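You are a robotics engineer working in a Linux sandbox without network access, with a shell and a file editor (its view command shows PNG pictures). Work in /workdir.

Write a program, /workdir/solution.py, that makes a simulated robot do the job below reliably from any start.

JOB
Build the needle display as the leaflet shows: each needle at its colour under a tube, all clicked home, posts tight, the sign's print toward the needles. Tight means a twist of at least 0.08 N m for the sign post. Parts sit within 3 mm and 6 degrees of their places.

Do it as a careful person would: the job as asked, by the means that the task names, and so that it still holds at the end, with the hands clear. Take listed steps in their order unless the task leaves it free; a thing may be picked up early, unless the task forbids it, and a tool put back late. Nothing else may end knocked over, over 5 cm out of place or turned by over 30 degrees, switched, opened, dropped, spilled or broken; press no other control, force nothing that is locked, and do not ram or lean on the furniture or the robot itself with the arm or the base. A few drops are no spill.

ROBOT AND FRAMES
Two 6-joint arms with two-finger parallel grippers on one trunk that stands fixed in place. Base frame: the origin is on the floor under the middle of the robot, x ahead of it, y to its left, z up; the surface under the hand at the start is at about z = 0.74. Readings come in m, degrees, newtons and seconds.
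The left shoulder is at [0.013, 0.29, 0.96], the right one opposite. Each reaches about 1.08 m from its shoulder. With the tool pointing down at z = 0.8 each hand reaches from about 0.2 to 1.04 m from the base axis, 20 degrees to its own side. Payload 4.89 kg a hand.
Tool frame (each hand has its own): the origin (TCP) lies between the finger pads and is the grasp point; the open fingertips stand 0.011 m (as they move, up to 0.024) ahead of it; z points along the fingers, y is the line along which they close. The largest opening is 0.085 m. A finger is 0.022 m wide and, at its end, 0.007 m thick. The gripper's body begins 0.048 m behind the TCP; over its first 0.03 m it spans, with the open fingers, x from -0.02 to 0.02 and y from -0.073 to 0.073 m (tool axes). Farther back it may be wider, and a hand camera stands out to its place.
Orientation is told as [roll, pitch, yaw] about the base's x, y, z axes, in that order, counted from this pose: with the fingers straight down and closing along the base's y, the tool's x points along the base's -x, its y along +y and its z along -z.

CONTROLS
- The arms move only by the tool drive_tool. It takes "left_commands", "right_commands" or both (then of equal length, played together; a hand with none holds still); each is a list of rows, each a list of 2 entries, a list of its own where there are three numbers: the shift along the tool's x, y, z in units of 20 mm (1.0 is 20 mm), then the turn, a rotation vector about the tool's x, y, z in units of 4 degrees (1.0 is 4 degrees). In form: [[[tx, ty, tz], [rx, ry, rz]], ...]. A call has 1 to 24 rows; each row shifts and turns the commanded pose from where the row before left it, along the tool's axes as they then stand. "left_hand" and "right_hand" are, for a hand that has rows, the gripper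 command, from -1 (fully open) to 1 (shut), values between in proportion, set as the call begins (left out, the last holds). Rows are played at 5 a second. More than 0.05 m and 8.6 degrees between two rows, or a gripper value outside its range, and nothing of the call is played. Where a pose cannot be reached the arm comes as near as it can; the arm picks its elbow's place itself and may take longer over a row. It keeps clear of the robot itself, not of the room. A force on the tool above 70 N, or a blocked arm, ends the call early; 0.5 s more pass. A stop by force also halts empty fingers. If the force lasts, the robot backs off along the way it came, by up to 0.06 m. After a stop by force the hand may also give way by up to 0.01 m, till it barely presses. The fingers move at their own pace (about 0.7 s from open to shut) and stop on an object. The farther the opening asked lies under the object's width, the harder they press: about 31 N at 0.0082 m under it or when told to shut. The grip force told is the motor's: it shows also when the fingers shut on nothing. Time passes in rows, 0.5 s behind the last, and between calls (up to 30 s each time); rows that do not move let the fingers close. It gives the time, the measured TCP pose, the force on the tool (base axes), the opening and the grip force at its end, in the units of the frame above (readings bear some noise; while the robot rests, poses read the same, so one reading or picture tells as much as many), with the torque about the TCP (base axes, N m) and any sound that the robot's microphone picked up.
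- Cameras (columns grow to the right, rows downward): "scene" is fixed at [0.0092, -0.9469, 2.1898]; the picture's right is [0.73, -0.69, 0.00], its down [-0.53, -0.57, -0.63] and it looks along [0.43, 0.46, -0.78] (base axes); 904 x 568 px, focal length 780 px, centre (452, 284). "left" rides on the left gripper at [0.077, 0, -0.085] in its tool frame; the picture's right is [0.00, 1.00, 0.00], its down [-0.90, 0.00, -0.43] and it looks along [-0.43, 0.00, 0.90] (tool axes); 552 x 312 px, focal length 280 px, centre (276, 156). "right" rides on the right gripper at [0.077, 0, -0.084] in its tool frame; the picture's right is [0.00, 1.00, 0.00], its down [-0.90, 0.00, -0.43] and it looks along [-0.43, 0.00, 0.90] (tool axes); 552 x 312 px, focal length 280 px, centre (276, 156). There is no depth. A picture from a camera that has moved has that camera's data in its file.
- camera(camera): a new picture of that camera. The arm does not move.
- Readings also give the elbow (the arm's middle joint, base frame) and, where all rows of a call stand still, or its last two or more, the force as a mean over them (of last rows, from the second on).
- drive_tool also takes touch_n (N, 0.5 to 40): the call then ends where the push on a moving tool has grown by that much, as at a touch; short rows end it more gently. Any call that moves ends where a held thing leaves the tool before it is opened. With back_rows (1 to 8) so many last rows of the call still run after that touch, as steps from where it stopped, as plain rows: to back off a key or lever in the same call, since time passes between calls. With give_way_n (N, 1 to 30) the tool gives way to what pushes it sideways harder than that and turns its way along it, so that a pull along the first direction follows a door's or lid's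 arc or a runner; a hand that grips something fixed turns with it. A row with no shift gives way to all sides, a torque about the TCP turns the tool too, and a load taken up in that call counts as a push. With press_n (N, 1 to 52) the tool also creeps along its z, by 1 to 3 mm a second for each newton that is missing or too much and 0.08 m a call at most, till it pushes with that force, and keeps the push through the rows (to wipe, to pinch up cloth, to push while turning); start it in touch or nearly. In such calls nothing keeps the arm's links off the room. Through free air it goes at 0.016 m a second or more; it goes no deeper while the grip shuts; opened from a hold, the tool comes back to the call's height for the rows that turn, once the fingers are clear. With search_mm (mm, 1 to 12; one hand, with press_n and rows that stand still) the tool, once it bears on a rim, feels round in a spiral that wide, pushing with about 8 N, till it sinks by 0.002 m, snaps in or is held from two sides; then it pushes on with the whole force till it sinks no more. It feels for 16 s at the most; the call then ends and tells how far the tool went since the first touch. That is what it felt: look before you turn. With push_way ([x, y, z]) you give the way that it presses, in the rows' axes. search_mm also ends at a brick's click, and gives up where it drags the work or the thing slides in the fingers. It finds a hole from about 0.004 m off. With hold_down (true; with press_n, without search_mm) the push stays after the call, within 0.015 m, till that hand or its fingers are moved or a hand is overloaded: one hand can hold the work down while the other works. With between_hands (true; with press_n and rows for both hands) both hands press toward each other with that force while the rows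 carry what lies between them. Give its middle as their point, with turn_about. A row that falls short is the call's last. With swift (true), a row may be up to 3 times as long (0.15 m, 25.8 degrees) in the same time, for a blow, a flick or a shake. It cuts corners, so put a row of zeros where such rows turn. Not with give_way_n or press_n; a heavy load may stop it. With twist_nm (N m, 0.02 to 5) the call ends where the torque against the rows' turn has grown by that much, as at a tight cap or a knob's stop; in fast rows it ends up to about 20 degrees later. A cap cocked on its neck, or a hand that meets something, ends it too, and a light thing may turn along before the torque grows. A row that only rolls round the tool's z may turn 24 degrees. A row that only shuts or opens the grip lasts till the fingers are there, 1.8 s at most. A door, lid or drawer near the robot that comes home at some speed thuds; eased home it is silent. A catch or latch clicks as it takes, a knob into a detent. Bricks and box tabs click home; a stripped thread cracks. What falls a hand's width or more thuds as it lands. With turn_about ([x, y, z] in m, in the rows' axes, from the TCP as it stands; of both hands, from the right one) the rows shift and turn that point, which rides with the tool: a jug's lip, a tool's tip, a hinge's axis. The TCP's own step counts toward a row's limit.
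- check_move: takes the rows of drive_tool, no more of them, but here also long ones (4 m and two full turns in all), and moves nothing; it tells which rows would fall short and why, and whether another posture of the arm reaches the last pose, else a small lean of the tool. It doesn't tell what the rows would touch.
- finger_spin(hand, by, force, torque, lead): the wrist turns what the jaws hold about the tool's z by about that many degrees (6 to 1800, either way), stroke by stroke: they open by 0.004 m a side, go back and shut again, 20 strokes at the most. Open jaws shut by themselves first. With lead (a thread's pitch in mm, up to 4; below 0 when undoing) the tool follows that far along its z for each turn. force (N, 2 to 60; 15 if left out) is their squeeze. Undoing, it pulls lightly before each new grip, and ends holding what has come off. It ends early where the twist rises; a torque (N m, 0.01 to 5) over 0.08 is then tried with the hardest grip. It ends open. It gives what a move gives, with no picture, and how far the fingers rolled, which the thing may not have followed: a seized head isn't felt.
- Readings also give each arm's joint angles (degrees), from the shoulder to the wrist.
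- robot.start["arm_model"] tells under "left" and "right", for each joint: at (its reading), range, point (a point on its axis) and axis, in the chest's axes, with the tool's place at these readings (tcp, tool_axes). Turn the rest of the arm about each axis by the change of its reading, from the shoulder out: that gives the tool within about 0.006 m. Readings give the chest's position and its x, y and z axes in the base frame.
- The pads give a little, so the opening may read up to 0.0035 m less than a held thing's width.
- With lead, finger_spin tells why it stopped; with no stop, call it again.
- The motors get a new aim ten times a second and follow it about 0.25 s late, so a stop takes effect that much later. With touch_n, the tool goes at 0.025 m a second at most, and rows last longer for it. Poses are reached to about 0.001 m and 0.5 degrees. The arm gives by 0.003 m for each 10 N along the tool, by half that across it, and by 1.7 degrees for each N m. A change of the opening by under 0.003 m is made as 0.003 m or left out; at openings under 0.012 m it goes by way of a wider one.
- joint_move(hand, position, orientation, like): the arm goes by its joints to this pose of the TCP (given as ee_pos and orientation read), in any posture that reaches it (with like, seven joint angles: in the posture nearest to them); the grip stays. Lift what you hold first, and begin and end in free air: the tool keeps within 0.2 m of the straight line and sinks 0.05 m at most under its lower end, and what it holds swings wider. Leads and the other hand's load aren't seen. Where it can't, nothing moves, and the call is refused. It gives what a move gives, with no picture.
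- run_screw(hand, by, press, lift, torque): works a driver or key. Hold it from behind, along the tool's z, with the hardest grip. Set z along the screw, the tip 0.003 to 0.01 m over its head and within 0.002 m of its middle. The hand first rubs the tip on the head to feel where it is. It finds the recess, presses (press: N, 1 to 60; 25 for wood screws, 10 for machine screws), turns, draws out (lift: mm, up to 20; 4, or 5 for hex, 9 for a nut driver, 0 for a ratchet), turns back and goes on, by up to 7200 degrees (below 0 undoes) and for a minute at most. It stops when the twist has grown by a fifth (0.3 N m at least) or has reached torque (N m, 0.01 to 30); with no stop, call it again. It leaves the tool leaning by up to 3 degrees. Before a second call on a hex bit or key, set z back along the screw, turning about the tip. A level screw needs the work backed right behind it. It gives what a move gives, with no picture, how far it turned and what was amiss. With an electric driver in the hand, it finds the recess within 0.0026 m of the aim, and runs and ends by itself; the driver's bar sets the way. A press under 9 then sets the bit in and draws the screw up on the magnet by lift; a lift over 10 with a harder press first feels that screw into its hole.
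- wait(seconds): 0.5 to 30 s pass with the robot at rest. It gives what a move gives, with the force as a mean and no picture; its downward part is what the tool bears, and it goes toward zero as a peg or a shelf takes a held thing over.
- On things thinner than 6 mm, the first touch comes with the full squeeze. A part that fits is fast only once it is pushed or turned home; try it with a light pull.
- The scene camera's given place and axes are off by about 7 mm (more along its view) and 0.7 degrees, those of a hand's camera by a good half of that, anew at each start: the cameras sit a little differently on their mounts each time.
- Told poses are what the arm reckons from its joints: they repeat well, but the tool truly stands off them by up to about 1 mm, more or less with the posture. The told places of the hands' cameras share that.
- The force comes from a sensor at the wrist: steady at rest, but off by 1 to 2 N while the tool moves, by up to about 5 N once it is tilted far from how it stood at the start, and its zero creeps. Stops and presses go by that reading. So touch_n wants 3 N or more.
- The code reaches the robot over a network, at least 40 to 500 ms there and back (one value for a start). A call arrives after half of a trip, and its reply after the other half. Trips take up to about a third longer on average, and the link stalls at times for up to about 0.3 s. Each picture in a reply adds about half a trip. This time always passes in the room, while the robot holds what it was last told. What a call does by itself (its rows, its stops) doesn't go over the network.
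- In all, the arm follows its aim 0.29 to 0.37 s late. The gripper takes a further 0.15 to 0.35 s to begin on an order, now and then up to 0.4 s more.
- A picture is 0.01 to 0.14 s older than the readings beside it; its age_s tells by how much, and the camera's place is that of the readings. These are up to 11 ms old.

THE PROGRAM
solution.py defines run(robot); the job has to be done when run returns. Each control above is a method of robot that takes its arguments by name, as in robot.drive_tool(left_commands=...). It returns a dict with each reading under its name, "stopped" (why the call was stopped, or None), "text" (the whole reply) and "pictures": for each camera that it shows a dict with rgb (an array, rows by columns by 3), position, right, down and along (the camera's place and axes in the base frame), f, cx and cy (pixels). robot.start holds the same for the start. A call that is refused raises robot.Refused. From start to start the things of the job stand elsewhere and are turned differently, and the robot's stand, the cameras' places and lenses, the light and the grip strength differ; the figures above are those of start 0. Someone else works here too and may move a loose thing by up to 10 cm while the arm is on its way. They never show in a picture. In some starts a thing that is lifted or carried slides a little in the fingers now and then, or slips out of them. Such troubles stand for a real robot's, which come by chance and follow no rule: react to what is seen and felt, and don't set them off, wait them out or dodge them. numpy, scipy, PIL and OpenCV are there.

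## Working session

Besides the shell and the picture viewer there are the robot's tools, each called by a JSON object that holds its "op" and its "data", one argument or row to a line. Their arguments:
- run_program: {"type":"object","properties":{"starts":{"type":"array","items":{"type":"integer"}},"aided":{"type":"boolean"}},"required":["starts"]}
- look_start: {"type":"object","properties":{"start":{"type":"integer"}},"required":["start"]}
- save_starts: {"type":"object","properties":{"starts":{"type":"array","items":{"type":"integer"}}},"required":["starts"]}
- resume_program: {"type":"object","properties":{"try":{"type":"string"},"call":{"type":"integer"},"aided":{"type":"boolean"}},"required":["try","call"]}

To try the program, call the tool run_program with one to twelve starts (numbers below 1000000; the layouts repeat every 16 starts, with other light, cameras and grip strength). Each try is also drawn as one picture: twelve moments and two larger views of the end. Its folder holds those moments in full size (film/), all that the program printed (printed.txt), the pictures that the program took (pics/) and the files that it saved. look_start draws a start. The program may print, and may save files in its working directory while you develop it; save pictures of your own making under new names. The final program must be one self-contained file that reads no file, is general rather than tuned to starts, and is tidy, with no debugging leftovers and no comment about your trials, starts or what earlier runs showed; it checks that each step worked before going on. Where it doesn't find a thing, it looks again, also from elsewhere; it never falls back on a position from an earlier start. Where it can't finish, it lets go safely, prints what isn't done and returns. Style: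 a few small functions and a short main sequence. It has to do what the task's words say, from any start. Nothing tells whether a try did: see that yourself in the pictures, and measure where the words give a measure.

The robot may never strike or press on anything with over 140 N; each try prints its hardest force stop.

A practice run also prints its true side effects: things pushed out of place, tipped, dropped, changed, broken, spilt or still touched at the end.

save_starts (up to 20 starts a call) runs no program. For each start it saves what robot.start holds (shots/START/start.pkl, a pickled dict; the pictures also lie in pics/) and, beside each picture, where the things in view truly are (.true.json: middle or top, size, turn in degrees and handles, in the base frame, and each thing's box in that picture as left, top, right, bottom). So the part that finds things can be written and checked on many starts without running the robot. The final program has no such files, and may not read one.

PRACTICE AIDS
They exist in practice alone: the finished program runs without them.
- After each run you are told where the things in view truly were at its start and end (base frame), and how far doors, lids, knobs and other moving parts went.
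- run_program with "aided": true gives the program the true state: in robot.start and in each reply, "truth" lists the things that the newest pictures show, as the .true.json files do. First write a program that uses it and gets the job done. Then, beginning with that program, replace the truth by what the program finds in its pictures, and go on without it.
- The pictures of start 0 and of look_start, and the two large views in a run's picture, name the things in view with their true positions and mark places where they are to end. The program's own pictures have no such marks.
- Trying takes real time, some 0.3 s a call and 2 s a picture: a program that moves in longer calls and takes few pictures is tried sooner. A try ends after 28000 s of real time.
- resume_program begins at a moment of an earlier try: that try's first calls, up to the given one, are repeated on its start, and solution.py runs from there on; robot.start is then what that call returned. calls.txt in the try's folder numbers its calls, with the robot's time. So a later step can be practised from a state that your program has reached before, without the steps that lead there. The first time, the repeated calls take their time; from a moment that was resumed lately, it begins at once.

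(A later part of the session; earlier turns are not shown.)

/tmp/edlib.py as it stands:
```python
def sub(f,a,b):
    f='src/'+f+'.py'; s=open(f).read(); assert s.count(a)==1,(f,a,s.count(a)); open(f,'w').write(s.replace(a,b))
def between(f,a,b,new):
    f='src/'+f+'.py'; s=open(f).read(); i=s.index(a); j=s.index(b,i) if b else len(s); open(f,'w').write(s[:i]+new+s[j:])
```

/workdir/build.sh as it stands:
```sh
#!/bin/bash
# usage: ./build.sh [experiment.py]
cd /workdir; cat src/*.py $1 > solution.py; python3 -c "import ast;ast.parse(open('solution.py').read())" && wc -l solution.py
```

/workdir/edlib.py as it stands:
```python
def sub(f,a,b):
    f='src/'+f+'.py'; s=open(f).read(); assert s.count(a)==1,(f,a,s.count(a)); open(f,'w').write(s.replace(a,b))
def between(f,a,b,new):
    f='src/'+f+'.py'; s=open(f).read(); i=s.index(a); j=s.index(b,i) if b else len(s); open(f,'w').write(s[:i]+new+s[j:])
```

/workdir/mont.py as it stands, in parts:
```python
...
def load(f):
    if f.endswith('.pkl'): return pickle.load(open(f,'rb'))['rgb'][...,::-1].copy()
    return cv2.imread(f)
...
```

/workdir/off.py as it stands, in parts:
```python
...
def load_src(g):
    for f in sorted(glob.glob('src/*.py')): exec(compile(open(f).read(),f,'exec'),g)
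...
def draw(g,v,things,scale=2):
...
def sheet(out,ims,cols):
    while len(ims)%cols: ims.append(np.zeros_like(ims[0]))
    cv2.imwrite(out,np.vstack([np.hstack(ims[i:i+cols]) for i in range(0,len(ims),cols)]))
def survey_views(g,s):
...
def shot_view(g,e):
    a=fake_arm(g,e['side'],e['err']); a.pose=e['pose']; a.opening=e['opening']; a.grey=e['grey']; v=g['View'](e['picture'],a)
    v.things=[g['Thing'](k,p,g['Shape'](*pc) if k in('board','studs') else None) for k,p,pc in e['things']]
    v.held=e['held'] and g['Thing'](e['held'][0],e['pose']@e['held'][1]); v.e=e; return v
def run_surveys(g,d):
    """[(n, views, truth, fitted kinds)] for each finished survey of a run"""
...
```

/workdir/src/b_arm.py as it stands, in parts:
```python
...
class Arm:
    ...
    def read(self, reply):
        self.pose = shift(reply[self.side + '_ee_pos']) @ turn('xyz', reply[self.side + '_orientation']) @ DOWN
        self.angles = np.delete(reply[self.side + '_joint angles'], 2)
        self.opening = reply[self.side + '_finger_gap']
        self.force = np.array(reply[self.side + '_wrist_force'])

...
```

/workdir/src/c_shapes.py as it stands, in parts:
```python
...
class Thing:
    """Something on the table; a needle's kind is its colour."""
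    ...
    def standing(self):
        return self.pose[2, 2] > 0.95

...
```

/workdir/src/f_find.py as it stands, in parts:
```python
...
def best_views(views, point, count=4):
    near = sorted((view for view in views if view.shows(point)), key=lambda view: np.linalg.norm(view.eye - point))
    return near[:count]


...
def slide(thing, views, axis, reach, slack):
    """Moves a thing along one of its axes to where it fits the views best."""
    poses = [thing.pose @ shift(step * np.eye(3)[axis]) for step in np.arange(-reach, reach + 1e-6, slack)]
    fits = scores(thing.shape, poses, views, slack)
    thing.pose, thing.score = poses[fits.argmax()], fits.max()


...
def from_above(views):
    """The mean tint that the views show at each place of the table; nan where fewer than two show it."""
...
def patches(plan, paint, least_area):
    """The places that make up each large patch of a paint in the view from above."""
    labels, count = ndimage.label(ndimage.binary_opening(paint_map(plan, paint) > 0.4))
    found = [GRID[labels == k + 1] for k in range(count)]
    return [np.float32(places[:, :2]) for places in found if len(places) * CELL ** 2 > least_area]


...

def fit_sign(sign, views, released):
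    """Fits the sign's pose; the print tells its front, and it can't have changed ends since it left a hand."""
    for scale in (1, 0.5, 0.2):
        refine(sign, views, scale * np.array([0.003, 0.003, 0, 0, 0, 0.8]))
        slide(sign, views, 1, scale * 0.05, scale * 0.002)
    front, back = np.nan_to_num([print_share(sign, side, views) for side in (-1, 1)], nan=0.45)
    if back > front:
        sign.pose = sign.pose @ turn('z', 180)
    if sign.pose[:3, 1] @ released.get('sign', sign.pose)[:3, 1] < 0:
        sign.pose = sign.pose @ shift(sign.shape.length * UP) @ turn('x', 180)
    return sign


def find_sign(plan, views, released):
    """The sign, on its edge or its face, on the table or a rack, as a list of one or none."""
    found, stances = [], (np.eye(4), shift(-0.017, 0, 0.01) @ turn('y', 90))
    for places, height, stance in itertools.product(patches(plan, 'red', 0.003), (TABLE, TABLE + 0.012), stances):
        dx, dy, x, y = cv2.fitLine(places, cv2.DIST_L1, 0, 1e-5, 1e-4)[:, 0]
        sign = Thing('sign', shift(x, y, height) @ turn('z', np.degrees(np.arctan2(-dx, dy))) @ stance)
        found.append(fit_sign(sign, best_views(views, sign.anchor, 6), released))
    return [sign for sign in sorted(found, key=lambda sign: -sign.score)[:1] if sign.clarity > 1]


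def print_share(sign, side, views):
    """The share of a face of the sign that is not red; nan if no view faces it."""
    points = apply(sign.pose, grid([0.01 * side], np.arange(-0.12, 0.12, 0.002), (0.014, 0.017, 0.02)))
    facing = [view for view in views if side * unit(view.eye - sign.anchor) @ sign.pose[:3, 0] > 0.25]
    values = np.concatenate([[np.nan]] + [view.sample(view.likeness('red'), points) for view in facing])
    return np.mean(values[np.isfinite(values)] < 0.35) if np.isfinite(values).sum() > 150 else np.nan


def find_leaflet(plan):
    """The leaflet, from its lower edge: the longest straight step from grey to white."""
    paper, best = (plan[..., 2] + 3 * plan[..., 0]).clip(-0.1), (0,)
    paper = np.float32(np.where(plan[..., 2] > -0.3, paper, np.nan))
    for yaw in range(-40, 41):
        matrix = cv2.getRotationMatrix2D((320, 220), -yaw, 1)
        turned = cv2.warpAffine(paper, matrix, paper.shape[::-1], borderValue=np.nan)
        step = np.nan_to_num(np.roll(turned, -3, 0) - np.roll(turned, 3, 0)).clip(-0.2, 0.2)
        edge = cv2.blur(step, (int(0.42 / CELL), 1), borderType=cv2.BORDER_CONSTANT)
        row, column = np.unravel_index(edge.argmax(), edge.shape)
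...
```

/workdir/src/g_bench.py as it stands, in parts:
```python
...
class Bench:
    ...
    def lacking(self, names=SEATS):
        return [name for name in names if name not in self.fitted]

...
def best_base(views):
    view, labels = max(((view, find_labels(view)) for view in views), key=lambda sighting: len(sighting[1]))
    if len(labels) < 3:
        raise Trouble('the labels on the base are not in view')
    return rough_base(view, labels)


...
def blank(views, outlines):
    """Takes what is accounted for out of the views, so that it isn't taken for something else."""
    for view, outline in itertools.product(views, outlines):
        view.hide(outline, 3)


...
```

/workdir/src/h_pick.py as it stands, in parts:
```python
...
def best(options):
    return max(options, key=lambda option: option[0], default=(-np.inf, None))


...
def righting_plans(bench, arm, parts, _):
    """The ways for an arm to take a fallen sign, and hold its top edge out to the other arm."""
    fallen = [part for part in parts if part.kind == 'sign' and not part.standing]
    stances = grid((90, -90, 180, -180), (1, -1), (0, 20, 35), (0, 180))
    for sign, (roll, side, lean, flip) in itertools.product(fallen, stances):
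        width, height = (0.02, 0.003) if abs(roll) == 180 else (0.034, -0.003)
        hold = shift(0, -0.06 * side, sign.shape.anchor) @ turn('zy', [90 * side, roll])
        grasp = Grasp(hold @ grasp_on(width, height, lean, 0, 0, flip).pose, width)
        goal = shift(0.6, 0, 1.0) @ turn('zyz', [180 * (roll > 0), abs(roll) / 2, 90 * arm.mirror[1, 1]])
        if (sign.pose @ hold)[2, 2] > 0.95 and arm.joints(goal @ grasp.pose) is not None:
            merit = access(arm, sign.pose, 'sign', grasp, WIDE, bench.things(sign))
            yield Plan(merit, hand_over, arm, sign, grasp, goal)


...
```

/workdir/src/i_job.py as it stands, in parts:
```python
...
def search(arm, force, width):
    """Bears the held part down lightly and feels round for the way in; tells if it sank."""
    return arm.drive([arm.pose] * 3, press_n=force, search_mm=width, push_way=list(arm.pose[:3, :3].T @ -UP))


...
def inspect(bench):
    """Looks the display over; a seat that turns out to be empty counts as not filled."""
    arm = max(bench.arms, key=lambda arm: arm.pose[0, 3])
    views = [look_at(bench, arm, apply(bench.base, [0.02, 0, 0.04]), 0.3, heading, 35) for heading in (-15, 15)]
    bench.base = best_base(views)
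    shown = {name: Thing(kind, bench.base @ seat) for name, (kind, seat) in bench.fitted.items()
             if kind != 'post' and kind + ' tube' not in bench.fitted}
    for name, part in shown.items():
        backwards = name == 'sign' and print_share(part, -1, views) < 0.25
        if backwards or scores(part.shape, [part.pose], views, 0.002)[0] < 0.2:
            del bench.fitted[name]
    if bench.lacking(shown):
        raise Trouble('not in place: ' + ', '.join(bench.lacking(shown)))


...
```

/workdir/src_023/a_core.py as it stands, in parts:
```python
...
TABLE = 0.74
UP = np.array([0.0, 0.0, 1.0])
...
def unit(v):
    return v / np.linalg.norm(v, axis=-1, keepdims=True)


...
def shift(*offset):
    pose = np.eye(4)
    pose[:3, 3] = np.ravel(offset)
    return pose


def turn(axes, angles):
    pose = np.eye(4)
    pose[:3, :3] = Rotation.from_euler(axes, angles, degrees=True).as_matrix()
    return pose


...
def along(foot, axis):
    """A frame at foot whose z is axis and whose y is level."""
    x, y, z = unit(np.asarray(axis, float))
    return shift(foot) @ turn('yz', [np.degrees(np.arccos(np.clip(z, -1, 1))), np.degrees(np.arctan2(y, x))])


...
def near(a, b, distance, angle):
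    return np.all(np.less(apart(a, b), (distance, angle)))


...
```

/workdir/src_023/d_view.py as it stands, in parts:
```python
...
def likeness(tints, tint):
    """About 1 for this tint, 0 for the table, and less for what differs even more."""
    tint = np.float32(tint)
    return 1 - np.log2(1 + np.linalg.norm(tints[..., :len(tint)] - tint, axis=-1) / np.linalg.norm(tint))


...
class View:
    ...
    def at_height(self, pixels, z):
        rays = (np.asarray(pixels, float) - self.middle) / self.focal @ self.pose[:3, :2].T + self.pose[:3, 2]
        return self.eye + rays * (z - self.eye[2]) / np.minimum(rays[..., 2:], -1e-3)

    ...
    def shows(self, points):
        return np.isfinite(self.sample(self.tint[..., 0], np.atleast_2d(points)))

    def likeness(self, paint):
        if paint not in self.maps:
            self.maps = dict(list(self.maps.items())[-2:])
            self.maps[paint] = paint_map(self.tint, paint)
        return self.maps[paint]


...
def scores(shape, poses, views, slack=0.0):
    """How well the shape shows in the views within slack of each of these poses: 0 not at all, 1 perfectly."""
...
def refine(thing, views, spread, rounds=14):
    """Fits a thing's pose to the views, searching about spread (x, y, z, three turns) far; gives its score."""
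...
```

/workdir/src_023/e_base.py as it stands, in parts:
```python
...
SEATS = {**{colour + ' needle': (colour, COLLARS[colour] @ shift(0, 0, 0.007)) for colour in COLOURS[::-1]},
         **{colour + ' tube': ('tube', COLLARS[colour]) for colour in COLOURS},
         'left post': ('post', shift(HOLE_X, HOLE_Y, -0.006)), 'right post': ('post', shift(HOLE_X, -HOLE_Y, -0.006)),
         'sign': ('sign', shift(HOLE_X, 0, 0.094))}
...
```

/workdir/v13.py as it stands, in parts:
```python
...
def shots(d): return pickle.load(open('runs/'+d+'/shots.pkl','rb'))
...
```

View /workdir/runs/026_start88/film.png

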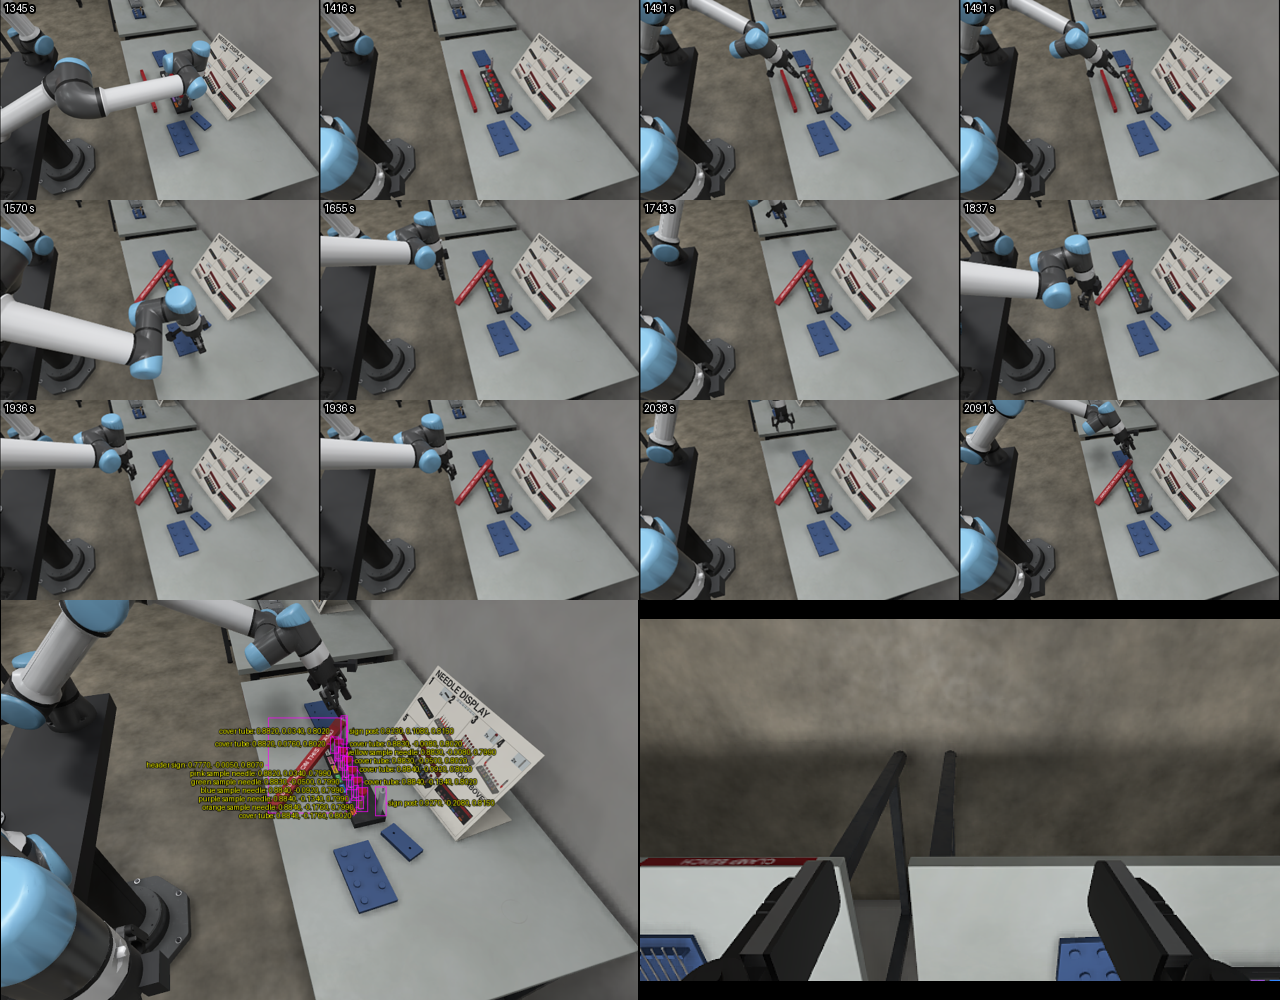

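```bash
cd /workdir && export OMP_NUM_THREADS=1 && python3 - <<'EOF'
from edlib import *
between('f_find','def fit_sign','def print_share','''def fit_sign(sign, views, released):
    """Fits the sign's pose; the print tells its front, and it can't have changed ends since it left a hand."""
    free = abs(sign.pose[2, 1]) > 1e-6
    for scale in (1, 0.5, 0.2):
        refine(sign, views, scale * np.array([0.003, 0.003, 0.003 * free, 3 * free, 3 * free, 0.8 + 2 * free]))
        slide(sign, views, 1, scale * 0.05, scale * 0.002)
    front, back = np.nan_to_num([print_share(sign, side, views) for side in (-1, 1)], nan=0.45)
    if back > front:
        sign.pose = sign.pose @ turn('z', 180)
    if sign.pose[:3, 1] @ released.get('sign', sign.pose)[:3, 1] < 0:
        sign.pose = sign.pose @ shift(sign.shape.length * UP) @ turn('x', 180)
    return sign


def level_signs(plan):
    """Guesses for a sign on the table, on its edge or on its face."""
    stances = np.eye(4), shift(-0.017, 0, 0.01) @ turn('y', 90)
    for places, stance in itertools.product(patches(plan, 'red', 0.003), stances):
        dx, dy, x, y = cv2.fitLine(places, cv2.DIST_L1, 0, 1e-5, 1e-4)[:, 0]
        yield Thing('sign', shift(x, y, TABLE) @ turn('z', np.degrees(np.arctan2(-dx, dy))) @ stance)


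def propped_signs(views):
    """Guesses for a sign that rests on other things: where the planes through two pictures of it meet."""
    sightings, signs = [], []
    for view in views:
        labels = ndimage.label(ndimage.binary_opening(view.likeness('red') > 0.4, iterations=2))[0]
        pixels = np.argwhere(labels == np.bincount(labels[labels > 0], minlength=2).argmax())[:, ::-1]
        if 2000 < len(pixels) < 40000:
            rays = np.linalg.svd(unit(view.at_height(pixels, TABLE) - view.eye), full_matrices=False)[2]
            sightings.append((view.eye, rays[0], rays[2]))
    for (eye, ray, normal), (other_eye, _, other_normal) in itertools.combinations(sightings, 2):
        point, axis = eye + ray * ((other_eye - eye) @ other_normal) / (ray @ other_normal), np.cross(normal, other_normal)
        for roll in (0, 90) if np.linalg.norm(axis) > 0.2 and TABLE < point[2] < TABLE + 0.17 else ():
            signs.append(Thing('sign', along(point, axis) @ turn('yx', [roll, 90]) @ shift(0, 0, -0.017)))
            slide(signs[-1], best_views(views, point), 1, 0.15, 0.008)
    return sorted(signs, key=rank)[:4]


def find_sign(plan, views, released):
    """The sign, as a list of one or none."""
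    guesses = [(1, sign) for sign in level_signs(plan)] + [(0.85, sign) for sign in propped_signs(views)]
    clarity, sign = best((trust * fit_sign(sign, best_views(views, sign.anchor, 6), released).clarity, sign)
                         for trust, sign in guesses)
    return [sign] if clarity > 1 else []


''')
EOF
cat > t28.py <<'EOF'
from off import *
G=globals(); load_src(G)
import sys,time
np.set_printoptions(precision=3,suppress=True,linewidth=170)
def test(tag,V,T):
    plan=from_above(V); t0=time.time()
    tr=[t for t in T if 'header' in t['name']][-1:]; o=[]
    for nm,gs in (('L',list(level_signs(plan))),('P',propped_signs(V))):
        for g in gs:
            fit_sign(g,best_views(V,g.anchor,6),{})
        for g in sorted(gs,key=lambda g:-g.score)[:2]: o.append('%s%.2f e%s tilt%.0f p%.0f'%(nm,g.score,(1000*(g.anchor-tr[0]['centre'])).round().astype(int) if tr else '?',np.degrees(np.arccos(np.clip(g.pose[2,2],-1,1))),np.degrees(np.arcsin(g.pose[2,1]))))
    print(tag,tr and tr[0]['tilt'],'%.0fs'%(time.time()-t0),' | '.join(o),flush=True)
for d in sys.argv[1:]:
    if d.isdigit(): V,T=survey_views(G,int(d)); test(d,V,T); continue
    d,*ks=d.split(':')
    for k,(n,E,T,after) in enumerate(run_surveys(G,'runs/'+d)):
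        if not ks or str(k) in ks: test('%s:%d'%(d,k),[shot_view(G,e) for e in E],T)
EOF
(python3 t28.py 026_start88 025_start88:1 019_start71:8 019_start74:3 > /tmp/a.txt 2>&1 & python3 t28.py 017_start34:1 017_start35:1 017_start38:1 017_start46:1 017_start47:1 017_start48:1 > /tmp/b.txt 2>&1; wait); cat /tmp/a.txt /tmp/b.txt
```

```text
026_start88:0 0 8s L0.67 e[-1  0  0] tilt0 p0 | L0.41 e[-3 -9 -7] tilt90 p0 | P0.67 e[0 0 1] tilt178 p-0 | P0.67 e[0 0 1] tilt178 p-0
026_start88:1 90 7s L0.14 e[-25 -30 -57] tilt90 p0 | L0.12 e[-119  -83  -50] tilt0 p0 | P0.67 e[ 1  0 -1] tilt94 p-19 | P0.61 e[1 0 0] tilt95 p-20
026_start88:2 90 12s L0.11 e[-119  -91  -57] tilt90 p0 | L0.11 e[-125  -97  -50] tilt0 p0 | P0.67 e[0 0 0] tilt88 p20 | P0.65 e[0 0 0] tilt94 p-20
026_start88:3 90 4s L0.28 e[-51 -53 -57] tilt90 p0 | L0.23 e[-120  -92  -50] tilt0 p0 | P0.65 e[0 0 0] tilt83 p20 | P0.65 e[0 0 0] tilt83 p19
026_start88:4 90 12s L0.21 e[-103  -77  -57] tilt90 p0 | L0.14 e[-90 -59 -50] tilt0 p0 | P0.75 e[0 0 0] tilt94 p20 | P0.75 e[0 0 0] tilt86 p-20
025_start88:1 180 8s L0.70 e[0 0 0] tilt0 p0 | L0.38 e[ 6 -4 -7] tilt90 p0 | P0.74 e[0 0 0] tilt176 p-0 | P0.74 e[0 0 0] tilt176 p-0
019_start71:8 0 9s L0.70 e[-1  0  0] tilt0 p0 | L0.36 e[-2 -9 -7] tilt90 p0 | P0.73 e[-1  0  0] tilt180 p0 | P0.73 e[-1  0  0] tilt180 p0
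019_start74:3 0 7s L0.73 e[1 1 0] tilt0 p0 | L0.34 e[ 7  6 -7] tilt90 p0 | P0.77 e[ 1  1 -1] tilt177 p0 | P0.77 e[ 1  1 -1] tilt177 p0
017_start34:1 90 6s P0.46 e[-284  -19    8] tilt178 p-0 | P0.39 e[-283  -19    7] tilt175 p0
017_start35:1 90 6s L0.73 e[1 0 0] tilt90 p0 | L0.50 e[-5 -1  7] tilt0 p0 | P0.73 e[1 0 0] tilt86 p0 | P0.73 e[1 0 0] tilt88 p0
017_start38:1 88 7s P0.59 e[-55  22 -11] tilt177 p0 | P0.59 e[-54  22 -11] tilt178 p-0
017_start46:1 0 7s P0.49 e[-183    8  -25] tilt180 p-0 | P0.49 e[-183    8  -25] tilt179 p-0
017_start47:1 6 8s P0.53 e[-86   3 -20] tilt178 p-0 | P0.26 e[-93   1 -13] tilt87 p0
017_start48:1 0 8s L0.28 e[ 22  -1 -31] tilt90 p0 | L0.23 e[ 17  -2 -24] tilt0 p0 | P0.43 e[-189  137  -23] tilt179 p0 | P0.37 e[-171   66  -25] tilt177 p0
```

```bash
cd /workdir && export OMP_NUM_THREADS=1 && python3 - <<'EOF'
from edlib import *
sub('f_find',"for roll in (0, 90) if np","for roll in (0, -90) if np")
EOF
sed -i "s/test('%s:%d'%(d,k),\[shot_view(G,e) for e in E\],T)/test('%s:%d'%(d,k),[shot_view(G,e) for e in E[-18:]],[t for e in E[-18:] for t in e['truth']])/" t28.py
grep -c survey runs/019_start7[14]/log.txt
(python3 t28.py 019_start71:9:10 019_start74:4:5 0 17 18 20 24 25 > /tmp/a.txt 2>&1 & python3 t28.py 017_start34:1 017_start35:1 017_start38:1 017_start46:1 017_start47:1 017_start48:1 26 27 29 30 31 > /tmp/b.txt 2>&1; wait); cat /tmp/a.txt /tmp/b.txt
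```

```text
runs/019_start71/log.txt:19
runs/019_start74/log.txt:13
019_start71:9 0 5s L0.72 e[-1  0  0] tilt0 p0 | L0.34 e[-1  6 -7] tilt90 p0 | P0.74 e[-1 -1 -1] tilt1 p0 | P0.74 e[-1 -1 -1] tilt2 p0
019_start71:10 0 5s L0.70 e[-1  0  0] tilt0 p0 | L0.29 e[-8  3 -7] tilt90 p0 | P0.71 e[-1  0  0] tilt0 p-0 | P0.71 e[-1  0  0] tilt0 p-0
019_start74:4 0 7s L0.73 e[1 1 0] tilt0 p0 | L0.35 e[ 7  6 -7] tilt90 p0 | P0.78 e[ 1  1 -1] tilt3 p-0 | P0.78 e[ 1  1 -1] tilt3 p-0
019_start74:5 0 6s L0.74 e[1 1 0] tilt0 p0 | L0.37 e[ 8 -7 -7] tilt90 p0 | P0.77 e[ 1  1 -1] tilt4 p0 | P0.77 e[ 1  1 -1] tilt4 p-0
0 0 8s L0.74 e[0 0 0] tilt0 p0 | L0.21 e[ 0  0 -7] tilt90 p0 | P0.74 e[0 0 0] tilt1 p-0 | P0.74 e[0 0 0] tilt1 p-0
17 0 6s L0.71 e[0 1 0] tilt0 p0 | L0.37 e[-1  4 -7] tilt90 p0 | P0.78 e[0 1 2] tilt3 p-0 | P0.78 e[0 1 2] tilt3 p-0
18 0 7s L0.63 e[0 0 0] tilt0 p0 | L0.42 e[-6 10 -7] tilt90 p0 | P0.64 e[0 0 1] tilt1 p-0 | P0.64 e[0 0 1] tilt0 p-0
20 0 8s L0.72 e[ 0 -1  0] tilt0 p0 | L0.38 e[-3  5 -7] tilt90 p0 | P0.74 e[ 0 -1  0] tilt2 p0 | P0.74 e[ 0 -1  0] tilt1 p0
24 0 8s L0.63 e[-1  0  0] tilt0 p0 | L0.33 e[ -3 -10  -7] tilt90 p0 | P0.68 e[-1  0  1] tilt2 p0 | P0.68 e[-1  0  1] tilt1 p0
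25 0 7s L0.72 e[1 2 0] tilt0 p0 | L0.29 e[ 0  0 -7] tilt90 p0 | P0.76 e[1 1 1] tilt2 p-0 | P0.76 e[1 1 1] tilt2 p-0
017_start34:1 90 3s L0.76 e[1 0 0] tilt90 p0 | L0.49 e[-7  0  7] tilt0 p0
017_start35:1 90 7s L0.73 e[1 0 0] tilt90 p0 | L0.50 e[-5 -1  7] tilt0 p0 | P0.73 e[1 0 0] tilt86 p0 | P0.73 e[1 0 0] tilt88 p0
017_start38:1 88 8s L0.31 e[  3  -4 -18] tilt90 p0 | L0.27 e[  2  -8 -11] tilt0 p0 | P0.40 e[-1  5  3] tilt5 p5 | P0.40 e[-1  5  3] tilt5 p5
017_start46:1 0 6s L0.35 e[ 28 -12 -31] tilt90 p0 | L0.34 e[ 22 -13 -24] tilt0 p0 | P0.81 e[1 2 0] tilt2 p-1 | P0.81 e[1 0 0] tilt2 p0
017_start47:1 6 7s L0.39 e[ 41   1 -19] tilt0 p0 | L0.24 e[ 58  -5 -26] tilt90 p0 | P0.69 e[1 1 0] tilt7 p6 | P0.69 e[1 1 0] tilt7 p6
017_start48:1 0 6s L0.61 e[ 23  -2 -31] tilt90 p0 | L0.29 e[ 32   7 -24] tilt0 p0 | P0.87 e[1 0 0] tilt4 p-0 | P0.87 e[0 0 0] tilt4 p-0
26 0 8s L0.65 e[0 0 0] tilt0 p0 | L0.26 e[ 8  6 -7] tilt90 p0 | P0.68 e[0 1 1] tilt2 p-0 | P0.68 e[0 1 1] tilt2 p-0
27 0 7s L0.72 e[ 1 -1  0] tilt0 p0 | L0.23 e[ -3 -10  -7] tilt90 p0 | P0.74 e[1 0 1] tilt0 p-0 | P0.74 e[1 0 1] tilt1 p-0
29 0 7s L0.62 e[ 0 -1  0] tilt0 p0 | L0.26 e[-3 -9 -7] tilt90 p0 | P0.68 e[ 0 -1  2] tilt1 p0 | P0.68 e[0 0 2] tilt1 p0
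30 0 7s L0.68 e[0 1 0] tilt0 p0 | L0.22 e[ 0 10 -7] tilt90 p0 | P0.68 e[-1 -1  1] tilt1 p0 | P0.68 e[-1  0  1] tilt1 p0
31 0 7s L0.70 e[0 1 0] tilt0 p0 | L0.26 e[ -2 -10  -7] tilt90 p0 | P0.77 e[ 1  0 -1] tilt0 p0 | P0.77 e[ 1  0 -1] tilt0 p-0
```

```bash
cd /workdir && export OMP_NUM_THREADS=1 && python3 - <<'EOF'
from edlib import *
sub('c_shapes',"return self.pose[2, 2] > 0.95","return self.pose[2, 2] > (0.8 if self.kind == 'sign' else 0.95)")
sub('h_pick',"if (sign.pose @ hold)[2, 2] > 0.95 and","if (sign.pose @ hold)[2, 2] > 0.8 and")
sub('f_find',"""        point, axis = eye + ray * ((other_eye - eye) @ other_normal) / (ray @ other_normal), np.cross(normal, other_normal)
""","""        point = eye + ray * ((other_eye - eye) @ other_normal) / (ray @ other_normal)
        axis = np.cross(normal, other_normal)
""")
between('i_job','    shown = {name','    if bench.lacking(shown)','''    blank(views, [part.outline for part in bench.loose if part.kind == 'sign'])
    shown = {name: Thing(kind, bench.base @ seat) for name, (kind, seat) in bench.fitted.items()
             if kind != 'post' and kind + ' tube' not in bench.fitted}
    for name, part in shown.items():
        clear = [view for view in views if view.shows(part.outline).mean() > 0.7]
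        backwards = name == 'sign' and print_share(part, -1, views) < 0.25
        if backwards or clear and scores(part.shape, [part.pose], clear, 0.002)[0] < 0.2:
            del bench.fitted[name]
''')
EOF
cat > t29.py <<'EOF'
from off import *
G=globals(); load_src(G)
import sys,re
for d in sys.argv[1:]:
    S=pickle.load(open(d+'/shots.pkl','rb')); L=open(d+'/log.txt').read().split('\n'); n=0; o=[]
    for i,l in enumerate(L):
        if l.strip()=='inspected':
            nxt=[int(m[1]) for x in L[i:i+40] for m in [re.search(r'#(\d+)',x)] if m]
            E=[e for e in S if e['n']<=(nxt[0] if nxt else 1e9)]
            prev=[int(m[1]) for x in L[:i] for m in [re.search(r'#(\d+)',x)] if m][-1]
            E=[e for e in E if e['n']>prev][:2]
            if len(E)<2: continue
            V=[shot_view(G,e) for e in E]; T=V[1].things
            base=best_base(V); old=T[0].pose@shift(-.036,0,0)
            fitted={name:(k,s) for name,(k,s) in SEATS.items() if any(t.kind==k and near(t.pose,old@s,1e-6,1e-3) for t in T)}
            if 'sign' not in fitted: blank(V,[t.outline for t in T if t.kind=='sign'])
            r=[]
            for name,(k,s) in fitted.items():
                if k!='post' and k+' tube' not in fitted:
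                    p=Thing(k,base@s); clear=[v for v in V if v.shows(p.outline).mean()>.7]; r.append((len(clear),scores(p.shape,[p.pose],clear,.002)[0]))
            o.append('%d:%d,%.2f'%(len(r),min(x[0] for x in r),min(x[1] for x in r)))
    print(d,*o,flush=True)
EOF
python3 t29.py runs/020_* runs/023_start10[0-2] runs/023_start97; ./build.sh "exp/debug.py exp/e14.py"
```

```text
runs/020_start80 7:2,0.34 7:2,0.49 7:2,0.50 8:0,0.00
runs/020_start82 7:2,0.35 7:2,0.48 7:2,0.50 8:0,0.00
runs/020_start83 7:2,0.35 7:2,0.45 7:2,0.49 7:2,0.53 8:0,0.00
runs/020_start87 7:2,0.36 7:2,0.47 7:2,0.45 8:0,0.00
runs/020_start88 7:2,0.35 7:2,0.51 8:0,0.00
runs/020_start92 7:2,0.39 7:2,0.51 8:0,0.00
runs/023_start100 7:2,0.28 7:2,0.53 8:0,0.00
runs/023_start101 7:2,0.41 7:2,0.53 7:2,0.50 8:0,0.00
runs/023_start102 7:2,0.34 7:2,0.46 7:2,0.47 7:2,0.55 8:0,0.00
runs/023_start97 7:2,0.39 7:2,0.49 8:0,0.00
1596 solution.py
```

{"op": "resume_program", "data": {
  "try": "020_start88",
  "call": 562,
  "aided": true
}}

```text
start 88: the program ran to its end; ended at 2641 s after 595 calls; force stops 0; side effects: none; picture: runs/027_start88/film.png
truly, at the start (base frame, m): header sign middle [0.735, -0.01, 0.757], turned 92.0 degrees; white sample needle middle [0.935, 0.283, 0.779], turned -87.0 degrees; pink sample needle middle [0.88, 0.258, 0.779], turned -87.0 degrees; yellow sample needle middle [0.937, 0.238, 0.779], turned -87.0 degrees; green sample needle middle [0.876, 0.348, 0.779], turned -87.0 degrees; blue sample needle middle [0.882, 0.213, 0.779], turned -87.0 degrees; purple sample needle middle [0.878, 0.303, 0.779], turned -87.0 degrees; orange sample needle middle [0.933, 0.328, 0.779], turned -87.0 degrees; cover tube middle [0.737, -0.248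, 0.752], turned -49.0 degrees; cover tube middle [0.691, -0.328, 0.752], turned -72.0 degrees; cover tube middle [0.701, -0.447, 0.752], turned 26.0 degrees; cover tube middle [0.746, -0.521, 0.752], turned -58.0 degrees; cover tube middle [0.83, -0.302, 0.764], turned -42.0 degrees; cover tube middle [0.856, -0.367, 0.789], turned -87.0 degrees; cover tube middle [0.87, -0.492, 0.752], turned -105.0 degrees; sign post middle [0.947, -0.275, 0.805], turned -68.0 degrees
truly, at the end (base frame, m): header sign middle [0.811, -0.106, 0.757], turned -89.0 degrees; white sample needle middle [0.882, 0.076, 0.799], turned -101.0 degrees; pink sample needle middle [0.882, 0.034, 0.799], turned -102.0 degrees; yellow sample needle middle [0.883, -0.008, 0.799], turned -117.0 degrees; green sample needle middle [0.883, -0.05, 0.799], turned -97.0 degrees; blue sample needle middle [0.884, -0.092, 0.799], turned -133.0 degrees; purple sample needle middle [0.884, -0.134, 0.799], turned -116.0 degrees; orange sample needle middle [0.884, -0.176, 0.799], turned -116.0 degrees; cover tube middle [0.883, -0.05, 0.802], turned 120.0 degrees; cover tube middle [0.882, 0.034, 0.802], turned -107.0 degrees; cover tube middle [0.884, -0.092, 0.802], turned -103.0 degrees; cover tube middle [0.883, -0.008, 0.802], turned -104.0 degrees; cover tube middle [0.884, -0.176, 0.802], turned -119.0 degrees; cover tube middle [0.882, 0.076, 0.802], turned -56.0 degrees; cover tube middle [0.884, -0.134, 0.802], turned 148.0 degrees; sign post middle [0.923, 0.108, 0.815], turned -33.0 degrees
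Setback: dropped on purpose.
Setback: the fingers met something on their way down.
Setback: dropped on purpose.
Setback: no part for the sign is to be seen, or to be got at.
Setback: no part for the sign is to be seen, or to be got at.
Setback: no part for the sign is to be seen, or to be got at.
```

```bash
cd /workdir; python3 brief.py runs/027_start88; grep -n "" runs/027_start88/log.txt | sed -n '/hand_over/,+22p' | cut -c1-170 | head -70
```

```text
== runs/027_start88

#56 survey si66 [860.0,-51.6] 
#65 siS R|35 m6.6 c.69[-1,-0,0] 
!! #79 go DROP_sign_at_[801.0,-22.0,849.0] 
!! #81 travel dropped on purpose 
#125 survey si68_[753,12,750] [859.9,-51.4] 
#133 siS LHAND_OVER90 m7.1 c.69[0,0,0] t7.8 
#160 siS R|45 m6.7 c.66[-1,-1,0] h[-0,-1,-0] t6.1 t6.1 H[0.3,-0.0,0.1] 
!! #0 run ROUND_OK_0 
#183 siS R|45 m6.7 c.71[0,-2,-0] t7.9 
#244 survey si73 [859.6,-51.3] 
#252 siS R|45 m6.7 c.46 t22.4 t22.4 
!! #267 pick_up the fingers met something on their way down 
#312 survey si68 [859.9,-51.4] 
#320 siS R|45 m6.7 c.76[-0,-1,0] 
!! #334 go DROP_sign_at_[806.0,-108.0,791.0] 
!! #336 travel dropped on purpose 
#421 survey si70_[810,-107,757] [859.6,-51.6] 
#430 siS RHAND_OVER145 m7.0 c.66[-0,-0,0]RE 
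!! #437 choose no part for the sign is to be seen, or to be got at 
#481 survey si69 [859.8,-51.7] 
!! #489 choose no part for the sign is to be seen, or to be got at 
#575 survey si58_[811,-107,757] [859.8,-51.4] 
#584 siS RHAND_OVER145 m7.0 c.58[-0,-1,0]RE 
!! #591 choose no part for the sign is to be seen, or to be got at 
!! #0 run ROUND_FAILED
23:#133 choose sign left hand_over from [753.0,12.0,750.0] lie lean 90 w 34 merit 7.1
24:  close 0.69 moved [-0.6,0.7,0.0] 0.0deg err [0,0,0] tilt 90/90 
25:   #142 l t1653 {'touch_n': 4} off [-0.2,-0.3,0.2] 0.1deg F [0.2,-0.1,1.1] T [0.03,0.04,0.03] gap 43.1 
26:   #143 l t1655 ('grip', 0) off [0.2,-0.3,-0.5] 0.1deg F [0.3,0.0,0.8] T [-0.01,0.06,0.03] gap 33.9 
27:   #149 r t1682 {'touch_n': 4} off [-0.3,-0.0,0.6] 0.4deg F [0.3,-0.2,-0.8] T [0.1,-0.04,0.02] gap 45.1 
28:   #150 r t1684 ('grip', 0) off [0.1,-0.2,-0.1] 0.2deg F [0.1,-1.2,-0.4] T [0.54,0.08,-0.06] gap 19.9 
29:   #151 l t1685 ('grip', 0.06) off [0.0,-0.3,0.0] 0.4deg F [1.7,0.1,1.4] T [0.2,0.19,-0.17] gap 60.5 
30:   #158 r t1708 {'touch_n': 3} off [0.7,0.6,7.8] 0.3deg F [0.5,0.5,-1.3] T [0.04,-0.01,-0.01] gap 19.9 row 9: TOUCH
31:   #159 r t1709 ('grip', 0.0259) off [-0.1,-0.1,0.0] 0.5deg F [0.3,-0.4,-1.7] T [0.07,0.02,-0.01] gap 26.3 
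32:#160 choose sign right insert from [750.0,-180.0,757.0] stand lean 45 w 20 merit 6.7
33:  base moved [-0.1,-0.8] yaw 0.65
34:  close 0.66 moved [0.3,-0.9,0.0] 0.1deg err [-1,-1,0] tilt 0/0 
35:   #168 r t1731 {'touch_n': 4} off [0.4,-0.7,0.5] 0.3deg F [0.1,-0.3,-0.2] T [0.05,-0.01,0.01] gap 29.1 
36:   #169 r t1733 ('grip', 0) off [-0.1,0.0,-0.1] 0.1deg F [0.0,-0.1,0.0] T [-0.01,0.0,0.0] gap 19.9 
37:  held err [-0,-1,-0] tilt 0/0
38:   #174 r t1745 {'touch_n': 4} off [0.5,-0.0,6.1] 0.2deg F [0.0,0.3,0.3] T [-0.06,-0.04,0.03] gap 19.9 row 9: TOUCH
39:   #175 r t1746 {'touch_n': 4} off [0.3,-0.0,6.1] 0.1deg F [0.6,0.4,0.5] T [0.02,-0.08,-0.02] gap 19.9 row 2: TOUCH
40:  home [0.3,-0.0,0.1]
41:   #176 r t1748 ('grip', 0.0259) off [0.1,0.0,-0.1] 0.0deg F [-0.4,0.2,-0.4] T [0.02,-0.07,-0.06] gap 26.3 
42:  inspected
43:  !! #0 run ROUND_OK_0
44:#183 choose sign right insert from [924.0,-51.0,876.0] stand lean 45 w 20 merit 6.7
45:  close 0.71 moved [-0.1,-0.2,0.0] 0.2deg err [0,-2,-0] tilt 0/0 
89:#430 choose sign right hand_over from [810.0,-107.0,757.0] lie lean 145 w 20 merit 7.0
90:  close 0.66 moved [0.3,0.3,-34.0] 180.0deg err [-0,-0,0] tilt 0/0 REPLAN
91:  !! #437 choose no part for the sign is to be seen, or to be got at
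92:  !! #437 fill no part for the sign is to be seen, or to be got at
93:   #438 l t2303 ('grip', 0.0911) off [0.0,0.0,0.0] 0.0deg F [0.6,0.1,0.8] T [-0.02,0.1,0.02] gap 85.1 
94:   #440 r t2305 ('grip', 0.0351) off [-0.1,0.1,-0.1] 0.1deg F [0.4,1.2,-0.1] T [-0.16,0.04,0.03] gap 35.3 
95:   #442 r t2309 ('grip', 0.0852) off [0.0,0.0,0.0] 0.0deg F [-0.1,1.4,0.2] T [-0.19,-0.03,-0.02] gap 85.1 
96:   #461 l t2340 ('grip', 0.0852) off [0.2,-0.1,-0.1] 0.0deg F [0.4,0.0,0.8] T [-0.01,0.07,0.02] gap 85.1 
97:#481 survey si69 [859.8,-51.7]
98:  inspected
99:  inspected
100:  !! #489 choose no part for the sign is to be seen, or to be got at
101:  !! #489 fill no part for the sign is to be seen, or to be got at
102:   #490 l t2408 ('grip', 0.0911) off [0.0,0.0,-0.1] 0.0deg F [0.5,-0.1,2.0] T [-0.05,0.21,-0.03] gap 85.1 
103:   #492 r t2410 ('grip', 0.0911) off [0.0,-0.1,-0.1] 0.1deg F [0.1,0.9,-1.1] T [-0.15,-0.01,0.0] gap 85.1 
104:   #494 r t2412 ('grip', 0.0852) off [0.0,0.0,0.0] 0.0deg F [-0.1,0.7,-1.2] T [-0.12,-0.04,-0.01] gap 85.1 
105:   #515 r t2453 ('grip', 0.0852) off [-0.1,-0.2,0.2] 0.1deg F [0.2,0.2,-1.1] T [-0.02,-0.03,-0.01] gap 85.1 
106:   #535 l t2490 ('grip', 0.0852) off [-0.1,0.2,0.0] 0.0deg F [0.5,-0.2,1.0] T [0.03,0.07,0.03] gap 85.1 
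107:   #556 l t2530 ('grip', 0.0852) off [0.0,0.2,0.0] 0.0deg F [0.9,-0.2,1.3] T [0.08,0.18,-0.03] gap 85.1 
108:#575 survey si58_[811,-107,757] [859.8,-51.4]
109:  inspected
110:  inspected
111:#584 choose sign right hand_over from [811.0,-107.0,757.0] lie lean 145 w 20 merit 7.0
```

View /workdir/runs/027_start88/film.png

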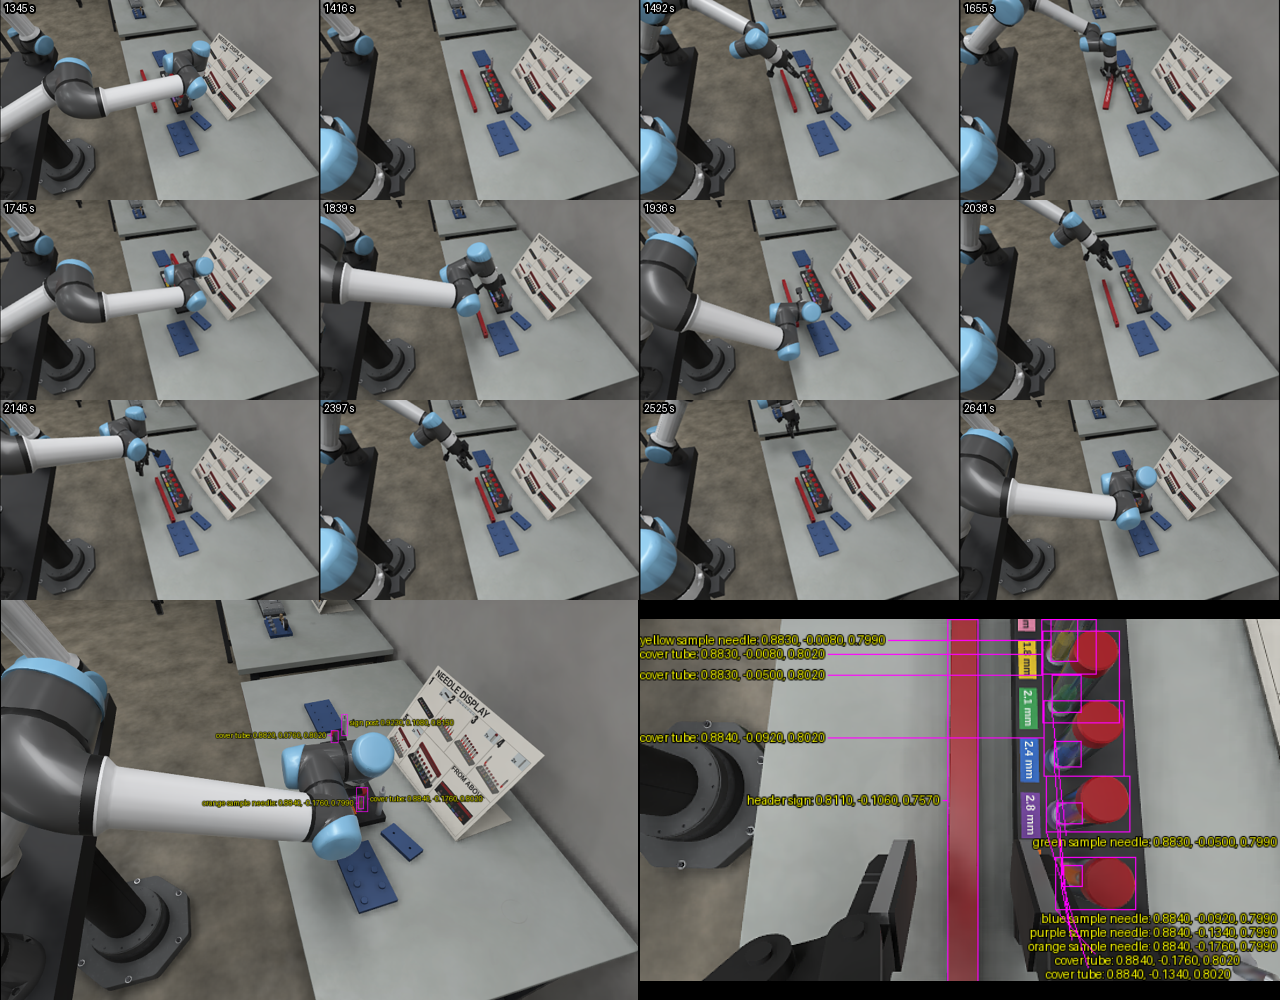

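```bash
cd /workdir && export OMP_NUM_THREADS=1 && sed -n '44,88p' runs/027_start88/log.txt | cut -c1-150; cat > t30.py <<'EOF'
from off import *
G=globals(); load_src(G)
np.set_printoptions(precision=3,suppress=True,linewidth=170)
S=pickle.load(open('runs/027_start88/shots.pkl','rb'))
ims=[]
for e in S:
    if 252<e['n']<267 or 430<e['n']<437 or 176<e['n']<184:
        v=shot_view(G,e); print(e['n'],[(t['centre'],t['yaw'],t['tilt']) for t in e['truth'] if 'header' in t['name']],[t.anchor for t in v.things if t.kind=='sign'])
        ims.append(draw(G,v,[t for t in v.things if t.kind=='sign'],1))
sheet('view/x.png',ims,3)
EOF
python3 t30.py
```

```text
#183 choose sign right insert from [924.0,-51.0,876.0] stand lean 45 w 20 merit 6.7
  close 0.71 moved [-0.1,-0.2,0.0] 0.2deg err [0,-2,-0] tilt 0/0 
   #193 r t1790 {'touch_n': 4} off [-0.2,0.4,-0.3] 0.3deg F [-0.1,0.1,-0.7] T [0.05,-0.03,0.01] gap 29.1 
   #194 r t1791 ('grip', 0) off [0.3,-0.2,0.2] 0.1deg F [2.1,-0.3,-0.1] T [0.18,-0.06,-0.01] gap 19.9 
   #201 r t1805 {'touch_n': 3} off [0.6,0.2,7.9] 0.1deg F [0.7,0.3,-0.5] T [0.25,-0.01,-0.05] gap 19.9 row 9: TOUCH
   #202 r t1807 ('grip', 0.0259) off [-0.2,0.0,0.0] 0.1deg F [0.3,0.5,-0.5] T [0.01,-0.02,0.02] gap 26.3 
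   #204 r t1810 ('grip', 0.0852) off [0.0,0.0,0.1] 0.1deg F [0.2,0.6,-1.3] T [0.07,0.01,-0.01] gap 84.8 
   #224 l t1844 ('grip', 0.0852) off [0.0,0.0,0.0] 0.1deg F [0.4,0.1,0.8] T [0.0,0.05,0.03] gap 85.1 
#244 survey si73 [859.6,-51.3]
  inspected
  inspected
#252 choose sign right insert from [750.0,-179.0,757.0] stand lean 45 w 20 merit 6.7
  base moved [0.1,-1.1] yaw 0.68
  close 0.46 moved [0.7,0.0,0.0] 0.0deg (no truth) 
   #266 r t1940 {'touch_n': 4} off [0.4,-0.3,22.4] 0.4deg F [0.4,0.7,0.1] T [0.05,0.05,0.04] gap 29.1 row 5: TOUCH
   #267 r t1941 {'touch_n': 4} off [0.4,-0.4,22.4] 0.4deg F [0.5,0.6,0.1] T [0.04,0.05,0.04] gap 29.1 row 2: TOUCH
  !! #267 pick_up the fingers met something on their way down
  !! #267 insert the fingers met something on their way down
  !! #267 fill the fingers met something on their way down
   #268 l t1942 ('grip', 0.0911) off [-0.2,0.0,0.1] 0.0deg F [0.4,0.0,1.1] T [0.02,0.07,0.02] gap 85.1 
   #270 r t1945 ('grip', 0.0351) off [0.0,0.1,0.1] 0.6deg F [0.6,0.4,-0.6] T [0.01,0.03,0.05] gap 35.3 
   #272 r t1949 ('grip', 0.0852) off [0.0,0.0,0.1] 0.0deg F [1.1,0.1,-0.5] T [0.05,0.07,0.07] gap 85.1 
   #292 l t1982 ('grip', 0.0852) off [0.0,-0.1,0.0] 0.0deg F [0.2,-0.2,1.3] T [0.02,0.03,0.02] gap 85.1 
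#312 survey si68 [859.9,-51.4]
  inspected
  inspected
#320 choose sign right insert from [724.0,-107.0,757.0] stand lean 45 w 20 merit 6.7
  base moved [0.2,-1.2] yaw 0.66
  close 0.76 moved [-0.4,-0.2,0.0] 0.1deg err [-0,-1,0] tilt 0/0 
   #331 r t2081 {'touch_n': 4} off [0.2,0.2,0.1] 0.4deg F [0.2,0.6,0.1] T [-0.08,0.0,0.01] gap 29.1 
   #332 r t2083 ('grip', 0) off [-0.2,0.0,-0.1] 0.1deg F [-0.3,0.5,0.0] T [-0.06,0.01,0.0] gap 19.9 
  !! #334 go DROP_sign_at_[806.0,-108.0,791.0]
   #336 r t2090 ('grip', 0) off [0.0,0.1,-0.1] 0.1deg F [-0.5,0.5,-0.8] T [0.02,-0.08,-0.08] gap 0.0 
  !! #336 travel dropped on purpose
  !! #336 insert dropped on purpose
  !! #336 fill dropped on purpose
   #337 l t2092 ('grip', 0.0911) off [0.1,0.1,0.0] 0.1deg F [0.1,-0.3,1.2] T [0.05,0.01,0.02] gap 85.1 
   #339 r t2095 ('grip', 0.006) off [0.0,0.0,0.0] 0.1deg F [-0.5,0.4,-0.6] T [0.02,-0.08,-0.08] gap 5.9 
   #341 r t2098 ('grip', 0.0852) off [-0.1,0.0,0.2] 0.1deg F [0.2,0.8,-0.4] T [-0.05,0.0,-0.02] gap 85.1 
   #361 r t2132 ('grip', 0.0852) off [0.1,-0.1,0.2] 0.1deg F [0.4,-0.5,-1.6] T [0.07,-0.04,-0.01] gap 85.1 
   #381 l t2168 ('grip', 0.0852) off [0.0,0.0,0.0] 0.0deg F [0.3,-0.3,0.7] T [0.05,0.04,0.03] gap 85.1 
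   #402 l t2208 ('grip', 0.0852) off [0.1,0.1,0.1] 0.1deg F [0.5,0.3,1.8] T [-0.04,0.16,-0.04] gap 85.1 
#421 survey si70_[810,-107,757] [859.6,-51.6]
  inspected
  inspected
179 [([0.924, -0.049, 0.876], -89.0, 0)] [array([ 0.924, -0.05 ,  0.876])]
181 [([0.924, -0.049, 0.876], -89.0, 0)] [array([ 0.924, -0.05 ,  0.876])]
257 [([0.75, -0.178, 0.757], -90.0, 0)] [array([ 0.75 , -0.179,  0.757])]
259 [([0.75, -0.178, 0.757], -90.0, 0)] [array([ 0.75 , -0.179,  0.757])]
261 [([0.724, -0.106, 0.757], -90.0, 0)] [array([ 0.75 , -0.179,  0.757])]
435 [([0.811, -0.106, 0.757], -89.0, 0)] [array([ 0.81 , -0.107,  0.757])]
```

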